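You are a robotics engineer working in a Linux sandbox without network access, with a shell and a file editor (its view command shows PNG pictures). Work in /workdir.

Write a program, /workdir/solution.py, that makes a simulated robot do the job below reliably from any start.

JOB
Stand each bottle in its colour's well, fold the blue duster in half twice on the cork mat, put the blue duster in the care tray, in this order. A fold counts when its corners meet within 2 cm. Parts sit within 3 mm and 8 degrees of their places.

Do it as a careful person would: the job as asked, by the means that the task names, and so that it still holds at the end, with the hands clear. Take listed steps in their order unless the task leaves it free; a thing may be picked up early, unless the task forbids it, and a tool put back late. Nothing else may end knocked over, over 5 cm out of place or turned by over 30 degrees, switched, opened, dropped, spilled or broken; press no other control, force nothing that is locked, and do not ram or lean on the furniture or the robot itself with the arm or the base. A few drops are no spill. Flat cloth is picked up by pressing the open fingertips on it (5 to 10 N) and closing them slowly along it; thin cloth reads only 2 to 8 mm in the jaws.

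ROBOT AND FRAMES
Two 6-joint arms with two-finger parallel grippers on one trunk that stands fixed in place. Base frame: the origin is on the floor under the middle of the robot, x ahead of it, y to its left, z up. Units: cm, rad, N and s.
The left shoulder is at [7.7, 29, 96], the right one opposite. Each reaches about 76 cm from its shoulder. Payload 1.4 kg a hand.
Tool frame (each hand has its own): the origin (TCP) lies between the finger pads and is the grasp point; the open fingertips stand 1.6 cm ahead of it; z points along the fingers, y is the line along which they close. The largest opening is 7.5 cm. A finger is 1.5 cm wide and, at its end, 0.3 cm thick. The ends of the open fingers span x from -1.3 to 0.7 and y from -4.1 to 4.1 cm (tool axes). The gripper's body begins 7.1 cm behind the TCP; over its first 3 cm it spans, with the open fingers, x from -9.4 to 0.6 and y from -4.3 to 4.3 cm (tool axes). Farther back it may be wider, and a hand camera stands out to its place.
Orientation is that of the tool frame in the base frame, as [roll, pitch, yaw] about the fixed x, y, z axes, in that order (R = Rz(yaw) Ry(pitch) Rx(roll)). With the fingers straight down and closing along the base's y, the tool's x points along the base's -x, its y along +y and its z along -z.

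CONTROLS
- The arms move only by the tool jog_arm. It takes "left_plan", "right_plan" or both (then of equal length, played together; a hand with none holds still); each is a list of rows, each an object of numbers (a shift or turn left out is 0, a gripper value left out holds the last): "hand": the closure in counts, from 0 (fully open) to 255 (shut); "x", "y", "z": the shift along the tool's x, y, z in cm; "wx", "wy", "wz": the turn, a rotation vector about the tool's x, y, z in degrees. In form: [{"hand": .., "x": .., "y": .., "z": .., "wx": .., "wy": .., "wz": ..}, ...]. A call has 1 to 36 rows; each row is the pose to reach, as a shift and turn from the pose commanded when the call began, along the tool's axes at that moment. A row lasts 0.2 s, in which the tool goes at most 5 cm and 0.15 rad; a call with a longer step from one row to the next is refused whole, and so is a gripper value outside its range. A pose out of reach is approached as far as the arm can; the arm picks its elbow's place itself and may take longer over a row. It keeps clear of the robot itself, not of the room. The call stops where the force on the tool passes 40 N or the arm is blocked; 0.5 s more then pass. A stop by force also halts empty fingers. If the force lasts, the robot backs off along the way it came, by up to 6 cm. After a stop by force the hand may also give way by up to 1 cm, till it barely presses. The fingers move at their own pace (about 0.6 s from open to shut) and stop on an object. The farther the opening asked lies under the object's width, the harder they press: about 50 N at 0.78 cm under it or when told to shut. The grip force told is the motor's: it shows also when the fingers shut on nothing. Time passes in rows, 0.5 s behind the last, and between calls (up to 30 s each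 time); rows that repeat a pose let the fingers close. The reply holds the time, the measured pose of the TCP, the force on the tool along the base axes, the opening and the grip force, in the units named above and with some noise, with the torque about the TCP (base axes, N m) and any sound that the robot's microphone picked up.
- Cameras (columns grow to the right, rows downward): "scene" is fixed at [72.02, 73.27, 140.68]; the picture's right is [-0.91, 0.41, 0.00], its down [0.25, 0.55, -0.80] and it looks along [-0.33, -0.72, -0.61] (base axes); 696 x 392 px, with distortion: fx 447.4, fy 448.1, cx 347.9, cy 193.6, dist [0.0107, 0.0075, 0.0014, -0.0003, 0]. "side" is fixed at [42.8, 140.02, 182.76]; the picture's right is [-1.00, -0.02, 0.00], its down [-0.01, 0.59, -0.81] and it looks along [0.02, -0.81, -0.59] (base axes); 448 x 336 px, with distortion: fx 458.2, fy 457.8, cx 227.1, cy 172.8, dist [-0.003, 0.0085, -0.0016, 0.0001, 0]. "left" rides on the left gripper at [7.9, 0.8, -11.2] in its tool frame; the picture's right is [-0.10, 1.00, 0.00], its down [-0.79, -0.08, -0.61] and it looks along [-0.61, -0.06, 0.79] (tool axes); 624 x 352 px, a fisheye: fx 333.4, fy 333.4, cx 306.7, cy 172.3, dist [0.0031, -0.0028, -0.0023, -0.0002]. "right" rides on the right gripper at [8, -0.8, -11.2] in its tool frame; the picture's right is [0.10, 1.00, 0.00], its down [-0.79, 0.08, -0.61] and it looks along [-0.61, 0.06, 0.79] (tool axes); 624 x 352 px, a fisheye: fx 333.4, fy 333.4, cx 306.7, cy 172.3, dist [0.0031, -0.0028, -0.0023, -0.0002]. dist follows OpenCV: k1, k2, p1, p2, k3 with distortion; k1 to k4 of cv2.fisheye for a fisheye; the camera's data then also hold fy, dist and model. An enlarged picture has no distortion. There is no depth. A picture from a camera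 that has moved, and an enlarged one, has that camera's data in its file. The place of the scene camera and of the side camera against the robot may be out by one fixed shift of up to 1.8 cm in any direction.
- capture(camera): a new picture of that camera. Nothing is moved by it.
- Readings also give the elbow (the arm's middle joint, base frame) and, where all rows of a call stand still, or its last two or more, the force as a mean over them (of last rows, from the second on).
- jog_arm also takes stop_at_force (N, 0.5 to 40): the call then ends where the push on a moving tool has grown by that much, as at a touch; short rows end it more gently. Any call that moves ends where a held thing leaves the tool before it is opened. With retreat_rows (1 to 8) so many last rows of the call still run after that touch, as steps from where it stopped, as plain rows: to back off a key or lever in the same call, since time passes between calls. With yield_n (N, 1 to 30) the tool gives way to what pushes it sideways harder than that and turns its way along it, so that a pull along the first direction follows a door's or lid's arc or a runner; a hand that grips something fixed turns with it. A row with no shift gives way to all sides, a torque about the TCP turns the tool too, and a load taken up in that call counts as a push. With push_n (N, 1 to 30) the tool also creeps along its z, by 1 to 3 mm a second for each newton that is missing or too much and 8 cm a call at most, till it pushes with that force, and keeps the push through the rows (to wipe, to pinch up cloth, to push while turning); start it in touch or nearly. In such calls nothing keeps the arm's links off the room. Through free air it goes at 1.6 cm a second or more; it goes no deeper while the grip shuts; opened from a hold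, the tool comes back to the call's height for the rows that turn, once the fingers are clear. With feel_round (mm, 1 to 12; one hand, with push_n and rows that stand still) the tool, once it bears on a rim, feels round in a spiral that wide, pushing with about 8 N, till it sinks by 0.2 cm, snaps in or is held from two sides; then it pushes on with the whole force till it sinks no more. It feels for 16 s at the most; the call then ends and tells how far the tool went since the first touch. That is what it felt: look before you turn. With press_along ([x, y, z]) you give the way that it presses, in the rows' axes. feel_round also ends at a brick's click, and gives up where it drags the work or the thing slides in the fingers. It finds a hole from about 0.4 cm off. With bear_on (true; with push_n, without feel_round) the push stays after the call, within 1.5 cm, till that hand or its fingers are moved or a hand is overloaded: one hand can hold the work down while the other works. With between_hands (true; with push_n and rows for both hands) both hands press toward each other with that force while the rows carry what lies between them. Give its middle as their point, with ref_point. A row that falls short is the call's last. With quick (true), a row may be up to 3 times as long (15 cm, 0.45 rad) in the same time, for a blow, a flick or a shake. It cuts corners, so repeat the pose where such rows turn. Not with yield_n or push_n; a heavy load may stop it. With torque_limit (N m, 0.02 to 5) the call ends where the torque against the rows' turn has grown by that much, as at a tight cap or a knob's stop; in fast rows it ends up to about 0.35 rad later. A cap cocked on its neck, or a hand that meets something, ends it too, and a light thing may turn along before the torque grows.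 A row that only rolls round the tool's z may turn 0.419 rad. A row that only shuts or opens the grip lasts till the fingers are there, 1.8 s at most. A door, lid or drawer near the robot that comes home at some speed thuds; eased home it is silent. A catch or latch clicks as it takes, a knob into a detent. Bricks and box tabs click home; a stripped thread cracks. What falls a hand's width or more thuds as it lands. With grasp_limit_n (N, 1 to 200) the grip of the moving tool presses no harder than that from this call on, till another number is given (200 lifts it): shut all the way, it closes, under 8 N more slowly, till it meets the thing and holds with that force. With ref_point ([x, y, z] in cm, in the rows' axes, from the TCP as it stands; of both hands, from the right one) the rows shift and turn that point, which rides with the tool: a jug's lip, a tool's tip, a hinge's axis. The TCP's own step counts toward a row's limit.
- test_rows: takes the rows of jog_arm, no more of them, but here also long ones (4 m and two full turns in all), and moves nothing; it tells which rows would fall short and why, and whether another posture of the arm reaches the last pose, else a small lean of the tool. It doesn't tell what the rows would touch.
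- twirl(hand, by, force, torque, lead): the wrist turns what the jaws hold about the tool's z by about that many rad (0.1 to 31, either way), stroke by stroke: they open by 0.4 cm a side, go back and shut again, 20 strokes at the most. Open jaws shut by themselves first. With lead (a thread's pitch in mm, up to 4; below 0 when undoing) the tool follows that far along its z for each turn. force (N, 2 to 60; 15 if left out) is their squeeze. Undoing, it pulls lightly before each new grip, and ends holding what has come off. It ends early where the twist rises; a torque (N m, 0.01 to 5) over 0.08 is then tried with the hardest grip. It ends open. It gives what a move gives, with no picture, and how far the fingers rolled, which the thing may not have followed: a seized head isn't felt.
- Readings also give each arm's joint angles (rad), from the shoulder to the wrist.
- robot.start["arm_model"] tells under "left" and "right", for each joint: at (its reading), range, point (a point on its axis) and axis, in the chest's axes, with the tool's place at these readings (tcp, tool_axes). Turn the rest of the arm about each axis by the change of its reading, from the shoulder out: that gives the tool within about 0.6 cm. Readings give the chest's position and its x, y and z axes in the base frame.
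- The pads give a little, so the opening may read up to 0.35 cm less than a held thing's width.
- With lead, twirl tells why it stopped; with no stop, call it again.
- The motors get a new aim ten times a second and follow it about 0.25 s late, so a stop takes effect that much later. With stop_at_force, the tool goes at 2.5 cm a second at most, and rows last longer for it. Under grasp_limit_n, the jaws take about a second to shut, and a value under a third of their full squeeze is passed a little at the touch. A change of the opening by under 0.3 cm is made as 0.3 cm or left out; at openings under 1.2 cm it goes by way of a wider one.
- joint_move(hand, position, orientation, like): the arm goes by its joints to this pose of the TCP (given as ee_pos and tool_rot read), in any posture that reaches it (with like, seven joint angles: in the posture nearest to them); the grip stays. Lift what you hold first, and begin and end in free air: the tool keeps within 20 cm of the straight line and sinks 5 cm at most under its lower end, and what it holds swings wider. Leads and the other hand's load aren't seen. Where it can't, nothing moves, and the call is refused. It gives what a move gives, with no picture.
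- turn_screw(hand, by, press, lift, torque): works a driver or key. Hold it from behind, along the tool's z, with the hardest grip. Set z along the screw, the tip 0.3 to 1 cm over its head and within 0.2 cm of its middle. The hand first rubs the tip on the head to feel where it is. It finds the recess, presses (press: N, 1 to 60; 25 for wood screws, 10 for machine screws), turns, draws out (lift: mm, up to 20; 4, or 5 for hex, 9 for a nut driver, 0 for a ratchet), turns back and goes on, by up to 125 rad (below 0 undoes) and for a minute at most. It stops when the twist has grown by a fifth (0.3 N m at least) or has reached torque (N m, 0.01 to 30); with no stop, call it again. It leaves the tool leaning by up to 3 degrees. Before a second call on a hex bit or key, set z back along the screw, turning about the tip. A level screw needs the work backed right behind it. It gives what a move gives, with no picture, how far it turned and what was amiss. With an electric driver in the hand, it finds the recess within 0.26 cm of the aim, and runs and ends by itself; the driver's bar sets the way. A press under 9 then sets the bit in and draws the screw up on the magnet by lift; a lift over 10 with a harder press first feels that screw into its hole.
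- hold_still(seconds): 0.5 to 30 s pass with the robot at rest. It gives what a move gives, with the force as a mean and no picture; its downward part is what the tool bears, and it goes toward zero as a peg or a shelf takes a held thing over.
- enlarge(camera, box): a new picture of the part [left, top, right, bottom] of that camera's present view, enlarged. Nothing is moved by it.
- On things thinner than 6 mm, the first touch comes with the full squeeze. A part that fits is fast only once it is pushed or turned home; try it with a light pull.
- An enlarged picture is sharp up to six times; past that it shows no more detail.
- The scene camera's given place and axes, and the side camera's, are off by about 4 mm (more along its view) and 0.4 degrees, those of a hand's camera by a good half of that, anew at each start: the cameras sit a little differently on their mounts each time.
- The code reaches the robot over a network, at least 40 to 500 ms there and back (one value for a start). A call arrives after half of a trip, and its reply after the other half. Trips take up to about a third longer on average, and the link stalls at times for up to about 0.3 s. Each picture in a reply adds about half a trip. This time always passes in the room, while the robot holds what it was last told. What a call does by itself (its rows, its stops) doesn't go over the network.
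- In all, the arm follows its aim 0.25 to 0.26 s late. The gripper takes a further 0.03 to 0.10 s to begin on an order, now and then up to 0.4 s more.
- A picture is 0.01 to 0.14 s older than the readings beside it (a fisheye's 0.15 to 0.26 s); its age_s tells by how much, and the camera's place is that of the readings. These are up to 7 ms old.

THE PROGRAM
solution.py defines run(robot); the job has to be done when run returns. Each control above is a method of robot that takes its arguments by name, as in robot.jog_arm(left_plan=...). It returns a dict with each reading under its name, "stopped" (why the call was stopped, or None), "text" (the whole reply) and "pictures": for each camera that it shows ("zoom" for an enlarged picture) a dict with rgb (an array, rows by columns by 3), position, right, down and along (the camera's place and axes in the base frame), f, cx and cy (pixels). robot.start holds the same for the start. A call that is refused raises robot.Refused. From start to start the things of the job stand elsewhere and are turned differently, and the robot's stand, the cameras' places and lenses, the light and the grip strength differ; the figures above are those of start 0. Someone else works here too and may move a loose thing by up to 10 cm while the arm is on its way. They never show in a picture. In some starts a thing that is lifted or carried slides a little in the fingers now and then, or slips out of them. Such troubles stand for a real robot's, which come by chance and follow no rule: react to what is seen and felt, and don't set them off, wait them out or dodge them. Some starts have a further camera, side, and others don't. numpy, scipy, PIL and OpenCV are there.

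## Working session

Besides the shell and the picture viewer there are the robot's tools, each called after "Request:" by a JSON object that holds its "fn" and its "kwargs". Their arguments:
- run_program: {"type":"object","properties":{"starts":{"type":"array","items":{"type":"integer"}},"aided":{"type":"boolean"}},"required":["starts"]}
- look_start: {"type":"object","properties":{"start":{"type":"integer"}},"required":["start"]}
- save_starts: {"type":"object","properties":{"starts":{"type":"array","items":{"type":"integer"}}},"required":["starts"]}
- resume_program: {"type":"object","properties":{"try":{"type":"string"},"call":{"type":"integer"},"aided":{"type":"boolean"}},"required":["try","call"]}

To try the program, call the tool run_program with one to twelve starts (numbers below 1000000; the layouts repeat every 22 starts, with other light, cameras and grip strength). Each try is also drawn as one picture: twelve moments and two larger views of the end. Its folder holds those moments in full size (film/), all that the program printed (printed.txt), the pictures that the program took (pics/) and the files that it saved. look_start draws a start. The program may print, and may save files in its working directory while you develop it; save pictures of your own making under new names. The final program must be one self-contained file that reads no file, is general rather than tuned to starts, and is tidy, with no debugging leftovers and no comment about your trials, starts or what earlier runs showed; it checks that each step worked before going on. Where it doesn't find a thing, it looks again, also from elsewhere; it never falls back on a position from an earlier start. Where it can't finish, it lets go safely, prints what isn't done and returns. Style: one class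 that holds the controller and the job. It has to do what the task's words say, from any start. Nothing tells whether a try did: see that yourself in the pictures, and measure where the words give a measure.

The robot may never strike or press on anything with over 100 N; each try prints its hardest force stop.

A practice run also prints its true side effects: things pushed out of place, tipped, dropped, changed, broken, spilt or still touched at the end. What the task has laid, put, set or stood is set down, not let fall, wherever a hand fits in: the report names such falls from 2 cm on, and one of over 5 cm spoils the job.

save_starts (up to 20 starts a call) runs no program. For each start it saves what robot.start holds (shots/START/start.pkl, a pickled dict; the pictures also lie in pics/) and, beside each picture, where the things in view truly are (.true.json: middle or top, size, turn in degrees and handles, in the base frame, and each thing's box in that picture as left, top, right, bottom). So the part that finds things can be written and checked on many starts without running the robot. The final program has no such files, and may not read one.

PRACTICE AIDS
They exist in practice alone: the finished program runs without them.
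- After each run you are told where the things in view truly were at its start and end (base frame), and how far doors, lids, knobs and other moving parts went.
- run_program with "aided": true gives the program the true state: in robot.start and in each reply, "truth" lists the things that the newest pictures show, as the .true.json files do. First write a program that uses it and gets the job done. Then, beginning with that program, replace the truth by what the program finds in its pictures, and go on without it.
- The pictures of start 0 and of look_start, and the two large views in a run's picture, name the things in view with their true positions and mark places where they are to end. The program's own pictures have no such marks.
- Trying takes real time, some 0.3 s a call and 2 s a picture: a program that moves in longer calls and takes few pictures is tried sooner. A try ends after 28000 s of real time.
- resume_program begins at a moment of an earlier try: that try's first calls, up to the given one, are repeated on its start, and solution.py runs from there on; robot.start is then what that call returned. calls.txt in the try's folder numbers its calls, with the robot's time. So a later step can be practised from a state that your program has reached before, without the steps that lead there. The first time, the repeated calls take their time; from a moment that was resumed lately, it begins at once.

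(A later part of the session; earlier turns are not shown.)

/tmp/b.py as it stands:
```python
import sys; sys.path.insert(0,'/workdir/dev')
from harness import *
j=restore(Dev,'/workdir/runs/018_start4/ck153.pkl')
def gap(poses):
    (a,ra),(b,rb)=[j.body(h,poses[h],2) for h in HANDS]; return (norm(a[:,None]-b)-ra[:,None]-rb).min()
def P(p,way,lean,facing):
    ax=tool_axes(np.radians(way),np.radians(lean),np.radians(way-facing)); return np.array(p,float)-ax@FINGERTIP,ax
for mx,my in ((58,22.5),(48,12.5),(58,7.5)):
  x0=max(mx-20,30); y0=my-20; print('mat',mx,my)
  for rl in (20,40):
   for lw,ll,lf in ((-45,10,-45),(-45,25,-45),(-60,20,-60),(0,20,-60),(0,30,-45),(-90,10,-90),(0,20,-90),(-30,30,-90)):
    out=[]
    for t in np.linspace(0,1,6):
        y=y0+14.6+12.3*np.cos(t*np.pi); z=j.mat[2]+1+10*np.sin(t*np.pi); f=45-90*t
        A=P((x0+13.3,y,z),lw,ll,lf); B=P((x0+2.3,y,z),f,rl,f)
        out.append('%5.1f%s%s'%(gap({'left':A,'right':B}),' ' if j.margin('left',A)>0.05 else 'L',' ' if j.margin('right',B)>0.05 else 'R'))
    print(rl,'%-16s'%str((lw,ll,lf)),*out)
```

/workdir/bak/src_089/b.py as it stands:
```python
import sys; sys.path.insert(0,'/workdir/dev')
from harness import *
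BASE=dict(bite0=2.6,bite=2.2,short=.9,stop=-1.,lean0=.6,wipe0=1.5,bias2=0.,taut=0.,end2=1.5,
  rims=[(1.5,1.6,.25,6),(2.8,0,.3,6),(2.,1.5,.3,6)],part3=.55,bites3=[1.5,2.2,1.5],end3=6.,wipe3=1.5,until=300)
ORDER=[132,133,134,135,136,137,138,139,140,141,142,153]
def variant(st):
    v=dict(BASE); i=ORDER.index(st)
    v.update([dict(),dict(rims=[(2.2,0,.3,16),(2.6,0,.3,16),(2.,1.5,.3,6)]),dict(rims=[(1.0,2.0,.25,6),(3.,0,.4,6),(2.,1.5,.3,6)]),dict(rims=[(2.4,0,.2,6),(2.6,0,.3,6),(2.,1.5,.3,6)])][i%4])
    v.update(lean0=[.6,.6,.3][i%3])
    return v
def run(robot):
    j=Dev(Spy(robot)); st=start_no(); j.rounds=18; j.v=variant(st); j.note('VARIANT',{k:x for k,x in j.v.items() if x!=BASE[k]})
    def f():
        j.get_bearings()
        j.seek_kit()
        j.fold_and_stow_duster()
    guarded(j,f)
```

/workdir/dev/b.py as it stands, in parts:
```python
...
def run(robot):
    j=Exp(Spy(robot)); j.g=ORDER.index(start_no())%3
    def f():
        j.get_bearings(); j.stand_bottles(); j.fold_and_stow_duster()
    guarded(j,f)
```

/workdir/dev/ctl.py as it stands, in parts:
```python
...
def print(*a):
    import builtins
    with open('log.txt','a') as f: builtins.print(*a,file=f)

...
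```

```bash
cd /workdir; cat src/50_duster.py; cat src/20_outline.py
```

```text
    # ------------------------------------------------------------ seeing the duster

    def duster_votes(self, view, grid):
        """For cells on the mat's plane: 1 where a view shows the duster, -1 where it shows none."""
        cells = self.on_mat(grid, 0.1 + 0.4 * (self.past_rim(grid) > 0))
        rgb = np.nan_to_num(sample(view.rgb, project(view, cells)))
        warm, light = warmth(rgb), rgb.sum(-1)
        doubt = 0.07 * (light < 130)
        inside = MAT_SIDE / 2 - abs((grid - self.mat[:2]) @ turn(UP * self.mat_yaw)[:2, :2]).max(-1)
        bare = np.where(inside > 0.3, warm > 0.06 + doubt, (warm > -0.07) & (light > 220) & (light < 560))
        return (warm < -0.08 - doubt).astype(np.float32) - bare

    def look_at_duster(self, hands, fixed):
        """Map the duster from the cameras of these hands and these fixed ones."""
        grid = plane_grid(self.duster_place, 34, MAP_STEP)
        around = at_height(rectangle(self.duster_place, 0, 50), self.mat[2])
        views = [self.look_closer(name, around) for name in fixed]
        views += [self.look(hand) for hand in hands]
        votes = np.array([self.duster_votes(view, grid) for view in views])
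        mask = ndimage.binary_opening((votes.max(0) > 0) & (votes.min(0) >= 0), iterations=2)
        parts, count = ndimage.label(mask)
        if count == 0:
            return None
        mask = ndimage.binary_fill_holes(parts == 1 + np.bincount(parts[mask])[1:].argmax())
        return make_map(grid, mask, ~votes.any(0))

    def overlook(self, hand, point):
        """A pose from which a hand's camera sees the place past its own fingers."""
        base = self.arms[hand].base[:2]
        place = base + unit(point - base) * np.clip(norm(point - base) - 19, 20, 42)
        place[1] = min(place[1], -8) if hand == "right" else max(place[1], 12)
        return self.reachable(hand, at_height(place, self.mat[2] + 29), 0.2)

    def survey_duster(self, keeper=None):
        """Stand back and map the duster; look from elsewhere too where a part is hidden.

        The `keeper` is a hand that goes on holding it."""
        free = [hand for hand in HANDS if hand != keeper]
        for attempt, hands in enumerate((free[:1], free[:1], free)):
            place = self.work_place() + [6, DUSTER_SIDE / 2] if keeper else self.duster_place
            self.travel({hand: self.overlook(hand, place) if hand in hands
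                         else self.lookout(hand, 0.1) for hand in free}, FULL_OPENING)
            duster = self.look_at_duster(hands, self.fixed)
            if duster is not None:
                self.duster_place = duster.middle
                if keeper or duster.hidden < 3 or attempt == 2:
                    return duster
        raise Unfinished("the duster was not found")

    def examine(self, keeper=None):
        """Let go of the duster, unless a `keeper` is to hold it, and map it."""
        if self.state["t"] > LONGEST_JOB:
            raise Unfinished("the duster did not come to lie neatly in time")
        if not keeper:
            self.let_go(HANDS)
        return self.survey_duster(keeper)

    def shift_seen(self, hand, duster, point, sight):
        """How far a hand's camera sees the duster's outline, within `sight` of a point, off the
        map's; or None if the duster isn't there any more, unless a new map has shown it there again."""
        view, flat, reach = self.look(hand), duster.box.filled > 0.95, 6
        missing = (self.duster_votes(view, duster.grid)[duster.depth_at(duster.grid) > 0.8] < 0).mean()
        votes = self.duster_votes(view, plane_grid(point, sight, MAP_STEP))
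        depth = duster.depth_at(plane_grid(point, sight + reach * MAP_STEP, MAP_STEP))
        match = cv2.matchTemplate(np.sign(depth).astype(np.float32), votes, cv2.TM_CCORR)
        depth = depth[reach:-reach, reach:-reach]
        misfit = (abs(votes).sum() - match) / 2 / (abs(votes[abs(depth) < 0.5]).sum() + 1)
        shifts = -plane_grid(np.zeros(2), reach * MAP_STEP, MAP_STEP)
        best = (misfit + 0.04 * norm(shifts) ** 2).argmin()
        fits = misfit.flat[best] < 0.45
        near = (votes[depth > 0] < 0).mean() < 0.2 and misfit.flat[best] < 3 - 2 * flat
        if (flat and missing > 0.045 or not (fits or near)) and norm(duster.middle - self.missed_at) > 0.7:
            self.missed_at = duster.middle
            return None
        return shifts.reshape(-1, 2)[best] * fits

    # ------------------------------------------------------------ pinching the duster

    def on_mat(self, place, height=0.0):
        return at_height(place, self.mat[2] + height)

    def rim_seen(self, view, starts, way):
        """How far from some points on the duster a view shows its rim along a way, or NaN."""
        steps = np.arange(0, 14, 0.1)
        votes = self.duster_votes(view, starts[:, None] + steps[:, None] * way)
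        rims = [steps[last] for line in votes for last in [np.cumsum(line - 0.01).argmax()]
                if line[last] > 0 and line[last:last + 12].sum() < 0]
        return np.mean(rims) if rims else np.nan

    def halves_seen(self, hand, along, distances):
        """How far the duster reaches to the left and to the right of a held ridge, at some
        distances along that."""
        view, starts = self.look(hand), self.tip(hand)[:2] + np.outer(distances, along)
        return [6 + self.rim_seen(view, starts + 6 * way, way) for way in (across(along), -across(along))]

    def pinch_stances(self, spots, holding=()):
        """The stances in which hands pinch at their spots, or None if there are none. A hand
        that is `holding` the duster keeps its fingertips in place and leans to make room."""
        places = [{hand: self.tip(hand) for hand in holding} for _ in range(2 + bool(holding))]
        wishes = {hand: self.stance(hand) for hand in holding}
        for hand, spot in spots.items():
            outward = self.outward(hand, spot.anchor)
            facing = 0.6 * outward + wrap(bearing(spot.inward) + np.pi / 2 - 0.6 * outward, np.pi)
            widest = spot.anchor - spot.inward * spot.slide * max(spot.width, spot.end) / 2
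            places[0][hand] = self.on_mat(widest + (spot.end > 0) * direction(outward), 3.0 if spot.end else 1.5)
            places[1][hand] = self.on_mat(spot.anchor + 0.5 * direction(outward), -0.5)
            for place in places[2:]:
                place[hand] = places[0][hand] + 4 * UP
            wishes[hand] = np.r_[spot.lean, facing if spot.facing is None else spot.facing]
        stances, lack = self.stances_for(places, wishes, level=spots)
        fit = all(norm(stances[hand][:2]) < 1.05 and abs(stances[hand][2] - wishes[hand][2]) < 0.85
                  for hand in spots)
        return stances if fit and lack < 0.9 else None

    def hover(self, places, height, stances):
        """Poses that hold hands' fingertips over places on the mat."""
        return {hand: self.tip_pose(self.on_mat(place, height), stances[hand])
                for hand, place in places.items()}

    def press(self, hand, spot):
        """Bear on the duster and shut the fingers; in a scoop, the outer one does the sliding
        and is kept lower by the thickness of the layers.

        The wrist is turned against the give that the push causes in it."""
        (position, axes), tip, arm = self.pose(hand), self.tip(hand), self.arms[hand]
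        wrist = forward(arm, inverse(arm, position, axes)[0])[2][3]
        hinge = at_height(across(direction(self.outward(hand, wrist))), 0)
        spin = -WRIST_GIVE * spot.push * (np.cross(tip - wrist, UP) @ hinge) * hinge
        swing, down = np.cross(spin, position - wrist), (self.mat[2] - 0.8 - tip[2]) * UP
        closing = at_height(unit(axes[:2, 1]) * np.sign(axes[:2, 1] @ spot.inward), 0)

        def row(sunk, braced, opening):
            tilt = turn(np.cross(closing, UP) * np.arcsin(spot.step / max(opening, 2.2)) * min(2 * sunk, 1))
            still = tip + closing * spot.slide * spot.width / 2 + max(spot.step, 0) * UP
            moved = still - tilt @ (tip - position + closing * spot.slide * opening / 2) - position
            return make_row((moved + down * sunk + swing * braced) @ axes,
                            turn_vector(turn(spin * braced) @ tilt) @ axes, opening)

        rows = [row(sunk, braced, spot.width)
                for sunk, braced in ((0.25, 0), (0.5, 0), (0.75, 0.1), (1, 0.5), *[(1, 1)] * 4)]
        rows += [row(1, 1, opening)
                 for opening in np.linspace(spot.width, spot.end, int(abs(spot.width - spot.end) / 0.55) + 1)[1:]]
        self.jog({hand: rows}, push_n=spot.push, press_along=(-UP @ axes).tolist(), grasp_limit_n=200)
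        if not spot.end:
            self.set_fingers([hand], 0)
        return swing, spin

    def ease_up(self, braces, height):
        """Take back the push and the wrists' turn of a pinch, and lift by about this height."""
        plans = {}
        for hand, (swing, spin) in braces.items():
            axes = self.pose(hand)[1]
            plans[hand] = [make_row(part * ((height + 2) * UP - swing) @ axes, -part * spin @ axes)
                           for part in (0.33, 0.67, 1)]
        self.jog(plans)

    def pinch(self, spots, stances, duster, lift):
        """Pinch the duster at a spot for each hand and lift it a little. Tells whether all hold it."""
        for hand in stances.keys() - spots.keys():
            if norm(stances[hand] - self.stance(hand)) > 0.05:
                self.move({hand: [self.tip_pose(self.tip(hand), stances[hand])]})
        places = {}
        for hand, spot in spots.items():
            closing = unit(stance_axes(stances[hand])[:2, 1])
            places[hand] = spot.anchor - closing * np.sign(closing @ spot.inward) * spot.slide * spot.width / 2
        above = self.stances_for([{hand: self.on_mat(places[hand], 7) for hand in spots}], stances, stances)[0]
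        self.travel(self.hover(places, 7, above), max(spot.width for spot in spots.values()))
        for hand, spot in spots.items():
            shift = self.shift_seen(hand, duster, places[hand], spot.sight)
            if shift is None or norm(self.tip(hand)[:2] - places[hand]) > 4:
                return False
            places[hand] += shift
        for height in (2.0, 0.9):
            self.move({hand: [pose] for hand, pose in self.hover(places, height, stances).items()}, speed=2.5)
        if any(norm(self.tip(hand) - self.on_mat(places[hand])) > 3.5 for hand in spots):
            return False
        braces = {}
        for hand, spot in spots.items():
            braces[hand] = self.press(hand, spot)
        self.ease_up(braces, lift)
        return self.holds_duster(*spots)

    def try_pinch(self, spots, duster, lift=2.5):
        stances = self.pinch_stances(spots)
        return stances is not None and self.pinch(spots, stances, duster, lift)

    def holds_duster(self, *hands):
        return all(0.06 < self.opening(hand) < 2.5 for hand in hands)

    def span(self):
        return norm(self.tip("left") - self.tip("right"))

    def sweep(self, lanes, way, path, wishes, speed=2.5):
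        """Lead fingertips side by side along a way, through distances from their lanes' starts
        and heights over the mat."""
        return self.lead({hand: [self.on_mat(start + distance * way, height) for distance, height in path]
                          for hand, start in lanes.items()}, wishes, speed)

    def release(self, wipes, opening=3.0):
        """Open hands, stroke the tips that they held flat by these shifts, and lift them clear."""
        stances = {hand: self.stance(hand) for hand in wipes}
        self.set_fingers(wipes, opening)
        self.lead({hand: [self.tip(hand) + at_height(wipe, 0), self.tip(hand) + at_height(1.2 * wipe, 6)]
                   for hand, wipe in wipes.items()}, stances, speed=2.5)

    def let_go(self, hands):
        """Set down what these hands may hold of the duster, open them and lift them clear."""
        holders = [hand for hand in hands if self.holds_duster(hand)]
        self.sweep({hand: self.tip(hand)[:2] for hand in holders}, AHEAD, [(0, 1.5)], None)
        if low := [hand for hand in hands if self.tip(hand)[2] < self.mat[2] + 5]:
            self.release({hand: 2 * AHEAD * (hand in holders) for hand in low}, 4.5)

# ---------------------------------------------------------------- the duster's outline

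def make_map(grid, mask, unseen):
    """The duster seen from above: its area, its outline, the tips of that, the box round it, and
    how far the outline stays behind each corner of the box."""
    depth = MAP_STEP * ndimage.gaussian_filter(
        ndimage.distance_transform_edt(mask) - ndimage.distance_transform_edt(~mask), 1)

    def depth_at(points):
        cells = np.moveaxis((points - grid[0, 0])[..., ::-1] / MAP_STEP, -1, 0)
        return ndimage.map_coordinates(depth, cells.reshape(2, -1), order=1,
                                       mode="nearest").reshape(cells.shape[1:])

    contour = max(cv2.findContours(mask.astype(np.uint8), cv2.RETR_EXTERNAL,
                                   cv2.CHAIN_APPROX_NONE)[0], key=len)
    outline = grid[0, 0] + MAP_STEP * contour[::-1, 0]
    ahead, behind = (np.roll(outline, steps, 0) - outline for steps in (-11, 11))
    angles = np.arctan2((across(ahead) * behind).sum(1), (ahead * behind).sum(1)) % (2 * np.pi)
    angles = ndimage.gaussian_filter1d(angles, 1.5, mode="wrap")
    sharpest = angles == ndimage.minimum_filter1d(angles, 21, mode="wrap")
    hidden = unseen & (abs(depth + 0.7) < 0.25)
    cut_off = ndimage.uniform_filter(1.0 * hidden, 15)[contour[::-1, 0, 1], contour[::-1, 0, 0]] > 0.06
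    area = mask.sum() * MAP_STEP ** 2
    box = box_round(outline, area)
    return SimpleNamespace(
        grid=grid, mask=mask, depth_at=depth_at, outline=outline, angles=angles, area=area, box=box,
        tips=np.flatnonzero(sharpest & (angles < 2.6) & ~cut_off), middle=grid[mask].mean(0),
        hidden=hidden.sum() * MAP_STEP ** 2 / 0.5,
        shortfalls={shares: ((outline - box.at(*shares)) @ inward_from(box, shares)).min()
                    for shares in ((1, 1), (1, 0), (0, 1), (0, 0))})


def box_round(outline, area):
    """The rectangle round an outline: its sides' ways and lengths, how well it is filled, and a
    function that gives its points by their shares of the way ahead and to the left."""
    angle = wrap(np.radians(cv2.minAreaRect(outline.astype(np.float32))[2]), np.pi / 2)
    ways = np.array([direction(angle), across(direction(angle))])
    low, high = np.percentile(outline @ ways.T, [8, 92], axis=0)
    return SimpleNamespace(ahead=ways[0], left=ways[1], size=high - low, filled=area / np.prod(high - low),
                           at=lambda *shares: (low + shares * (high - low)) @ ways)


def inward_from(box, shares):
    """The way in from a corner of a box."""
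    return unit((0.5 - np.array(shares)) @ np.array([box.ahead, box.left]))


def has_size(box, size, filled):
    return box.filled > filled and (abs(box.size - size) < SIZE_TOLERANCE).all()


def untidiness(duster):
    """How far the twice folded duster's outline is from a square with one sharp free corner.
    Layers that lie askew notch that corner, widen the box and leave a part of it empty."""
    return max(duster.shortfalls[1, 1], 25 * (1 - duster.box.filled), abs(duster.box.size - HALF_SIDE).max() - 0.6)


def scoop(rim, inward, bite, width, facing=None, step=0.0, end=0.0):
    """A pinch at the rim: one finger holds the cloth down, the other comes from the bare mat.

    For several layers that one is kept lower by `step`. With an `end` wider than `width` it
    strokes outward instead."""
    return SimpleNamespace(anchor=rim + bite * inward, inward=inward, width=width, end=end, facing=facing,
                           slide=1.0, step=step, push=PINCH_FORCE - (step > 0), sight=5, lean=np.zeros(2))


def ridge(place, along, width, lean=0.0):
    """A pinch in which both fingers slide, and push up a ridge between them. The hand may `lean`
    along it."""
    return SimpleNamespace(anchor=place, inward=across(along), width=width, end=0.0, facing=bearing(along),
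                           slide=0.0, step=0.0, push=PINCH_FORCE, sight=17, lean=lean * along)


def spot_at_tip(duster, tip, bite):
    """A pinch along the middle of a tip of the outline."""
    point = duster.outline[tip]
    inward = unit(duster.grid[duster.mask & (norm(duster.grid - point) < 5)].mean(0) - point)
    return scoop(point, inward, bite, bite + 1.2)


def tips_by(duster, cost):
    """The tips of the outline, in the order of a cost of their places and of their bluntness."""
    costs = cost(duster.outline[duster.tips]) + 4 * np.maximum(duster.angles[duster.tips] - 1.8, 0)
    return [tip for tip_cost, tip in sorted(zip(costs, duster.tips)) if tip_cost < costs.min() + 6]
```

```bash
cd /workdir; cat dev/b.py dev/harness.py; cat dev/build.sh; cat solution.py; python3 - <<'E'
import glob,os,collections,re
g=collections.defaultdict(list)
for d in sorted(glob.glob('runs/0[6-9]*')):
    n=os.path.basename(d)[:3]
    try:
        ts=[os.path.getmtime(f) for f in glob.glob(d+'/pics/*.png')]
        last=open(d+'/calls.txt').read().strip().split('\n')[-1]
        g[n].append((min(ts),max(ts),last[:60]))
    except Exception as e: pass
for n,v in g.items():
    print(n,len(v),round(max(x[1] for x in v)-min(x[0] for x in v)),v[0][2])
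E
```

```text
import sys; sys.path.insert(0,'/workdir/dev')
from harness import *
import job
ORDER=[264,265,266,267,269,270,271,273,274,275,233,281]
CAP=925
job.LONGEST_JOB=CAP
class Exp(Dev):
    def press(s,hand,spot):
        if not getattr(spot,'only',0): return super().press(hand,spot)
        keep=s.set_fingers; s.set_fingers=lambda *a,**k: None
        try: return super().press(hand,SimpleNamespace(**dict(vars(spot),end=spot.only)))
        finally: del s.set_fingers
    def push_corners_together(s,hand,duster):
        inward=inward_from(duster.box,(1,1))
        place=duster.box.at(1,1)+max(2.4,duster.shortfalls[1,1]+1.0)*inward
        widths=[w for w in (7.,6.,5.) if abs(s.past_rim(place+np.outer([-w/2,w/2],across(inward)))).min()>1.5]
        s.note('PUSH G',s.g,hand,widths[:1],'rim',s.past_rim(place),'tray',s.robot.truth.get('care tray',{}).get('centre'),s.robot.truth.get('care tray',{}).get('yaw'))
        if not widths: return
        spot=ridge(place,-inward,widths[0],0.65*(s.past_rim(place)>0))
        if s.g==2: spot.only=1.5
        s.try_pinch({hand:spot},duster,1.0 if s.g==1 else 0.5)
        if s.tip(hand)[2]<s.mat[2]+5:
            if s.g==1: s.shift(hand,at_height(-1.5*inward,0),speed=1.0)
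            s.release({hand:np.zeros(2)},1.5)
    def square_up(s,hand,look):
        duster=look()
        for pushes in range(3+(hand=='right')):
            if duster is None or untidiness(duster)>3.2: s.note('BEYOND'); return False
            if s.state['t']>CAP+10: raise Unfinished('cap')
            s.push_corners_together(hand,duster); duster=look()
        s.note('SQUARED',hand,s.state['t'])
        return hand=='left'
    def stand_bottles(s):
        super().stand_bottles(); s.note('BOTTLES done',s.state['t'])
    def seek_kit(s):
        if s.state['t']>CAP-30: raise Unfinished('cap')
        super().seek_kit()
def run(robot):
    j=Exp(Spy(robot)); j.g=ORDER.index(start_no())%3
    def f():
        j.get_bearings(); j.stand_bottles(); j.fold_and_stow_duster()
    guarded(j,f)
import sys,pickle,time,traceback,os; sys.path.insert(0,'/workdir/dev')
from job import *
np.set_printoptions(precision=2,suppress=True,linewidth=200)
def fmt(v):
    if isinstance(v,(float,np.floating)): return f'{v:.2f}'
    if isinstance(v,dict): return '{'+', '.join(f'{k}: {fmt(x)}' for k,x in v.items())+'}'
    if isinstance(v,(tuple,list)): return '('+', '.join(fmt(x) for x in v)+')'
    return str(v)
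class Spy:
    def __init__(s,robot,n=0):
        s.r=robot; s.start=robot.start; s.Refused=robot.Refused; s.n=n; s.truth={}; s.f=open('log.txt','w'); s.t=0; s.see(robot.start); s.calls=[('start',{},{k:v for k,v in robot.start.items() if k!='pictures'})]
    def see(s,rep):
        for t in rep.get('truth') or []: s.truth[t['name']]=dict(s.truth.get(t['name'],{}),**t,n=s.n)
    def __getattr__(s,name):
        def call(**k):
            s.n+=1
            rep=getattr(s.r,name)(**k); s.see(rep); s.t=rep.get('t',s.t)
            s.calls.append((name,k,{a:b for a,b in rep.items() if a!='pictures'}))
            if name in('capture','enlarge'): s.f.write(f"  #{s.n} {name} {k['camera']}\n")
            else:
                hs=[h for h in HANDS if h+'_plan' in k or k.get('hand')==h] or HANDS
                o={a:b for a,b in k.items() if not a.endswith('_plan') and a!='press_along'}
                s.f.write(f"  #{s.n} t{rep.get('t')} {name} n={len(k.get(hs[0]+'_plan',[]))} {o or ''} "+' | '.join(f"{h[0]} {rep[h+'_ee_pos']} F{rep[h+'_contact_force']} w{rep[h+'_gripper_width']}" for h in hs)+(f" STOP {rep['stopped']}" if rep.get('stopped') else '')+''.join(' SHORT '+l[:5]+l[l.find('(row'):][:110] for l in rep['text'].split('\n') if 'out of reach' in l)+''.join(' LEANT '+l[:150] for l in rep['text'].split('\n') if 'leant' in l)+''.join(' SND '+l for l in rep['text'].split('\n') if 'sound' in l.lower() or 'hear' in l.lower())+'\n')
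            s.f.flush(); return rep
        return call
class Dev(CareKitJob):
    def note(s,*v):
        s.robot.f.write(' '.join(fmt(x) for x in v)+'\n'); s.robot.f.flush()
    def aided(s): return 'own_corners' in s.robot.truth.get('blue duster',{})
    def get_bearings(s):
        super().get_bearings()
        s.off=s.mat-np.array(s.robot.truth['cork mat']['top']) if 'cork mat' in s.robot.truth else np.zeros(3)
    def corners(s): return np.array(s.robot.truth['blue duster']['own_corners'])+s.off
    def duster_votes(s,view,grid):
        if getattr(s,'keep',None) is not None: s.keep.append(view)
        return super().duster_votes(view,grid)
    def look_at_duster(s,*a,**k):
        s.keep=[]; m=super().look_at_duster(*a,**k); views,s.keep=s.keep,None
        if m is None: s.note('MAP none'); return m
        s.note('MAP',s.robot.n,'t',s.state['t'],'area',m.area,'hidden',m.hidden,'size',m.box.size,'filled %.3f'%m.box.filled,'short',np.array(list(m.shortfalls.values())),'untidy',untidiness(m))
        k=s.corners() if s.aided() else None
        if k is not None: s.spread4('tray' if s.past_rim(m.middle)>0 else 'mat',m)
        tops=[np.nan_to_num(sample(v.rgb,project(v,at_height(plane_grid(m.grid[170,170],34,.1),s.mat[2]+.1)))).clip(0,255).astype(np.uint8) for v in views]
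        pickle.dump(dict(mask=np.packbits(m.mask),shape=m.mask.shape,mat=np.r_[m.grid[170,170],s.mat[2]],corners=k,cams=[(v.name,v.position) for v in views],tops=[cv2.imencode('.jpg',t,[1,95])[1] for t in tops],truth=s.robot.truth.get('blue duster'),tray=s.tray),open(f'map{s.robot.n:03d}.pkl','wb'))
        return m
    def spread4(s,tag,m):
        k=s.corners(); iu=np.triu_indices(4,1); d3=np.sort(norm(k[:,None]-k[None])[iu])
        s.note('EXP',tag,(k-s.mat).round(1).tolist(),'pairs',d3[1],'all',d3[5],'untidy',untidiness(m),'n',s.robot.truth['blue duster']['n'],s.robot.n)
def traced(name):
    def f(s,*a,**k):
        r=getattr(CareKitJob,name)(s,*a,**k); s.note('DID',name,[x for x in a if isinstance(x,str)],'->',r if isinstance(r,(bool,np.bool_,float,str,list,np.ndarray,type(None))) else '','t',s.state['t'],'w',s.opening('left'),s.opening('right')); return r
    return f
for name in 'take_bottle seat_bottle raise_bottle stand_bottles pinch shift_seen halves_seen hang spread iron_corners take_out fold_in_half lay_strip_again nip fold_strip draw_even push_corners_together square_up stow let_go_safely'.split():
    setattr(Dev,name,traced(name))
class Unused:
    def save(s,tag=''):
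        d={k:v for k,v in s.__dict__.items() if k!='robot' and not callable(v)}
        d=pickle.loads(pickle.dumps(d))
        for v in list(d['views'].values()): v.rgb=v.rgb.astype(np.float16)
        for l in d['edges_seen'].values():
            for v,e in l:
                if not any(v is w for w in d['views'].values()): v.rgb=None
        d['state']={k:v for k,v in d['state'].items() if k!='pictures'}
        pickle.dump((d,s.robot.n,s.robot.truth),open(f'ck{s.robot.n}{tag}.pkl','wb')); s.note('CHECKPOINT',s.robot.n,tag)
def restore(cls,fn,robot=None):
    d,n,truth=pickle.load(open(fn,'rb')); j=cls.__new__(cls); j.__dict__.update(d)
    for v in j.views.values(): v.rgb=v.rgb.astype(np.float32)
    if not hasattr(j,'nudges'): j.nudges=dict.fromkeys(HANDS,0.)
    if not hasattr(j,'mounts'): j.mounts={h:(j.views[h].given[0]-j.views[h].tool[0])@j.views[h].tool[1] for h in HANDS}
    if robot is not None: j.robot=Spy(robot,n); j.robot.truth={**truth,**j.robot.truth}; j.state=robot.start if 'left_ee_pos' in robot.start else j.state
    else: j.robot=SimpleNamespace(truth=truth,f=sys.stdout,n=n)
    return j
def guarded(job,f):
    t=time.time()
    try: f(); job.note('END ok',job.robot.t,time.time()-t)
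    except Exception: job.note(traceback.format_exc()); print(traceback.format_exc()[-70:])
    pickle.dump(job.robot.calls,open('calls.pkl','wb'))

def resume(cls,robot,table):
    st=int(os.getcwd().split('start')[-1].split('_')[0]); return restore(cls,'/workdir/runs/'+table[st],robot)

def start_no(): return int(os.getcwd().split('start')[-1].split('_')[0])

def pop():
    q=open('/workdir/queue.txt').read().strip().split('\n'); open('/workdir/queue.txt','w').write('\n'.join(q[1:])+'\n'); return eval(q[0])

def close(j,h,tag,size=5):
    p=j.tip(h); ax=j.pose(h)[1]; j.views[h].tool=j.reading(h)
    pic=j.robot.enlarge(camera=h,box=[200,90,420,214]) if h=='left' else j.robot.enlarge(camera=h,box=[196,90,416,214])
    k=j.corners(False); d=k-p; near=np.argsort(norm(d)); near=[i for i in near if norm(d[i])<7]
    u=unit(ax[:2,1]); j.note('STAGE',tag,'w',j.opening(h),'tip',(p-j.mat).round(1),*[f'c{i} y{d[i,:2]@u:.1f} x{d[i,:2]@across(u):.1f} z{k[i,2]-j.mat[2]:.1f}' for i in sorted(near)])
cd /workdir; cat src/*.py > dev/job.py
import sys; sys.path.insert(0,'/workdir/dev')
from harness import *
import job
ORDER=[264,265,266,267,269,270,271,273,274,275,233,281]
CAP=925
job.LONGEST_JOB=CAP
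class Exp(Dev):
    def press(s,hand,spot):
        if not getattr(spot,'only',0): return super().press(hand,spot)
        keep=s.set_fingers; s.set_fingers=lambda *a,**k: None
        try: return super().press(hand,SimpleNamespace(**dict(vars(spot),end=spot.only)))
        finally: del s.set_fingers
    def push_corners_together(s,hand,duster):
        inward=inward_from(duster.box,(1,1))
        place=duster.box.at(1,1)+max(2.4,duster.shortfalls[1,1]+1.0)*inward
        widths=[w for w in (7.,6.,5.) if abs(s.past_rim(place+np.outer([-w/2,w/2],across(inward)))).min()>1.5]
        s.note('PUSH G',s.g,hand,widths[:1],'rim',s.past_rim(place),'tray',s.robot.truth.get('care tray',{}).get('centre'),s.robot.truth.get('care tray',{}).get('yaw'))
        if not widths: return
        spot=ridge(place,-inward,widths[0],0.65*(s.past_rim(place)>0))
        if s.g==2: spot.only=1.5
        s.try_pinch({hand:spot},duster,1.0 if s.g==1 else 0.5)
        if s.tip(hand)[2]<s.mat[2]+5:
            if s.g==1: s.shift(hand,at_height(-1.5*inward,0),speed=1.0)
            s.release({hand:np.zeros(2)},1.5)
    def square_up(s,hand,look):
        duster=look()
        for pushes in range(3+(hand=='right')):
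            if duster is None or untidiness(duster)>3.2: s.note('BEYOND'); return False
            if s.state['t']>CAP+10: raise Unfinished('cap')
            s.push_corners_together(hand,duster); duster=look()
        s.note('SQUARED',hand,s.state['t'])
        return hand=='left'
    def stand_bottles(s):
        super().stand_bottles(); s.note('BOTTLES done',s.state['t'])
    def seek_kit(s):
        if s.state['t']>CAP-30: raise Unfinished('cap')
        super().seek_kit()
def run(robot):
    j=Exp(Spy(robot)); j.g=ORDER.index(start_no())%3
    def f():
        j.get_bearings(); j.stand_bottles(); j.fold_and_stow_duster()
    guarded(j,f)
060 1 0 201 313.5 s enlarge
061 1 0 201 313.1 s enlarge
062 1 0 214 335.0 s jog_arm
063 1 0 214 335.3 s jog_arm
064 1 0 214 334.8 s jog_arm
065 1 0 202 319.5 s enlarge
066 1 0 192 306.4 s capture
067 1 0 214 334.3 s enlarge
068 1 0 210 335.5 s enlarge
069 1 0 210 343.7 s enlarge
070 1 0 217 340.8 s enlarge
071 1 0 217 341.0 s enlarge
072 1 0 226 350.1 s enlarge
073 1 0 225 344.4 s enlarge
074 1 0 237 251.1 s hold_still
075 1 0 270 404.9 s enlarge
076 1 0 255 384.0 s enlarge
077 1 0 233 355.6 s enlarge
078 1 0 255 383.2 s enlarge
079 1 0 233 355.4 s enlarge
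080 1 0 230 348.5 s enlarge
081 1 0 223 342.9 s enlarge
082 12 0 446 820.3 s jog_arm
083 1 0 238 494.7 s enlarge
084 1 0 236 480.3 s enlarge
085 1 0 228 466.7 s enlarge
086 12 0 293 499.4 s enlarge
087 12 0 437 651.6 s jog_arm
088 12 0 343 474.0 s enlarge
089 12 0 214 308.2 s capture
090 1 0 221 380.7 s enlarge
091 12 0 290 581.4 s enlarge
092 12 0 185 399.0 s jog_arm
093 12 0 179 322.7 s enlarge
094 12 0 207 350.2 s jog_arm
095 12 0 530 862.6 s enlarge
096 1 0 1 4.6 s hold_still
097 1 0 1 4.7 s hold_still
098 12 0 563 948.7 s jog_arm
```

```bash
cd /workdir; python3 - <<'E'
import glob,os,re,subprocess
for d in sorted(glob.glob('runs/0*')):
    f=d+'/log.txt'
    if not os.path.exists(f): continue
    n=os.path.basename(d)
    if n[:3] not in ('098','095','091','090','085','084','003','004','005','006','007','008','010','012','020','025','030','035','040'): continue
    L=open(f).read()
    ts=re.findall(r'#\d+ t([\d.]+)',L)
    if not ts: continue
    b=int(subprocess.run(['stat','-c','%W',f],capture_output=True,text=True).stdout)
    m=os.path.getmtime(f)
    print(n,ts[0],ts[-1],'real',round(m-b),'rate %.2f'%((m-b)/(float(ts[-1])-float(ts[0])+1e-9)), 'birth',b%100000)
E
```

```text
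008_start0 3.3 141.1 real 250 rate 1.82 birth 93708
008_start2 3.1 110.9 real 221 rate 2.05 birth 93708
010_start0 3.2 125.1 real 236 rate 1.93 birth 94411
010_start2 3.1 77.8 real 164 rate 2.20 birth 94413
012_start2 73.7 123.9 real 128 rate 2.55 birth 95595
020_start4 278.3 319.9 real 167 rate 4.02 birth 2703
025_start4 322.3 347.2 real 97 rate 3.91 birth 4025
030_start4 323.1 354.2 real 117 rate 3.78 birth 4881
035_start4 322.6 367.4 real 186 rate 4.16 birth 6494
040_start4 323.8 371.6 real 282 rate 5.89 birth 8597
084_start45 415.1 476.4 real 272 rate 4.44 birth 36451
085_start45 415.0 462.9 real 183 rate 3.82 birth 36767
090_start133 145.4 378.6 real 587 rate 2.52 birth 49195
091_start154 3.9 577.8 real 1467 rate 2.56 birth 50315
091_start155 2.8 446.4 real 977 rate 2.20 birth 50314
091_start156 3.7 429.2 real 950 rate 2.23 birth 50281
091_start157 3.7 554.7 real 1477 rate 2.68 birth 50281
091_start158 2.9 540.1 real 1448 rate 2.69 birth 50281
091_start159 3.6 415.5 real 1053 rate 2.56 birth 50314
091_start160 3.7 421.9 real 1066 rate 2.55 birth 50279
091_start161 3.7 549.3 real 1403 rate 2.57 birth 50280
091_start162 2.9 428.2 real 977 rate 2.30 birth 50316
091_start163 2.8 404.5 real 1163 rate 2.89 birth 50317
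091_start164 3.8 402.4 real 1026 rate 2.57 birth 50316
091_start175 3.7 419.4 real 1020 rate 2.45 birth 50281
095_start232 3.6 861.5 real 3386 rate 3.95 birth 59408
095_start233 2.8 326.4 real 698 rate 2.16 birth 59440
095_start234 2.9 880.2 real 3265 rate 3.72 birth 59443
095_start235 3.6 760.3 real 3150 rate 4.16 birth 59407
095_start236 2.9 791.8 real 3071 rate 3.89 birth 59442
095_start237 3.5 763.1 real 3263 rate 4.30 birth 59405
095_start238 3.6 791.0 real 3327 rate 4.23 birth 59407
095_start239 3.6 790.3 real 3229 rate 4.10 birth 59442
095_start240 3.6 752.7 real 2815 rate 3.76 birth 59404
095_start241 3.7 925.6 real 3752 rate 4.07 birth 59436
095_start246 2.8 825.6 real 3237 rate 3.93 birth 59408
095_start250 2.9 792.2 real 3013 rate 3.82 birth 59444
098_start233 3.2 948.7 real 2746 rate 2.90 birth 64350
098_start264 3.8 931.7 real 2155 rate 2.32 birth 64320
098_start265 3.2 933.5 real 2478 rate 2.66 birth 64322
098_start266 3.8 968.3 real 2484 rate 2.58 birth 64324
098_start267 4.0 928.8 real 2411 rate 2.61 birth 64346
098_start269 4.0 956.6 real 2325 rate 2.44 birth 64322
098_start270 3.8 949.4 real 2501 rate 2.64 birth 64320
098_start271 3.1 950.4 real 2564 rate 2.71 birth 64352
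098_start273 3.2 933.9 real 2424 rate 2.60 birth 64346
098_start274 4.1 937.9 real 2355 rate 2.52 birth 64348
098_start275 3.8 957.2 real 2402 rate 2.52 birth 64321
098_start281 3.9 941.8 real 2669 rate 2.85 birth 64352
```

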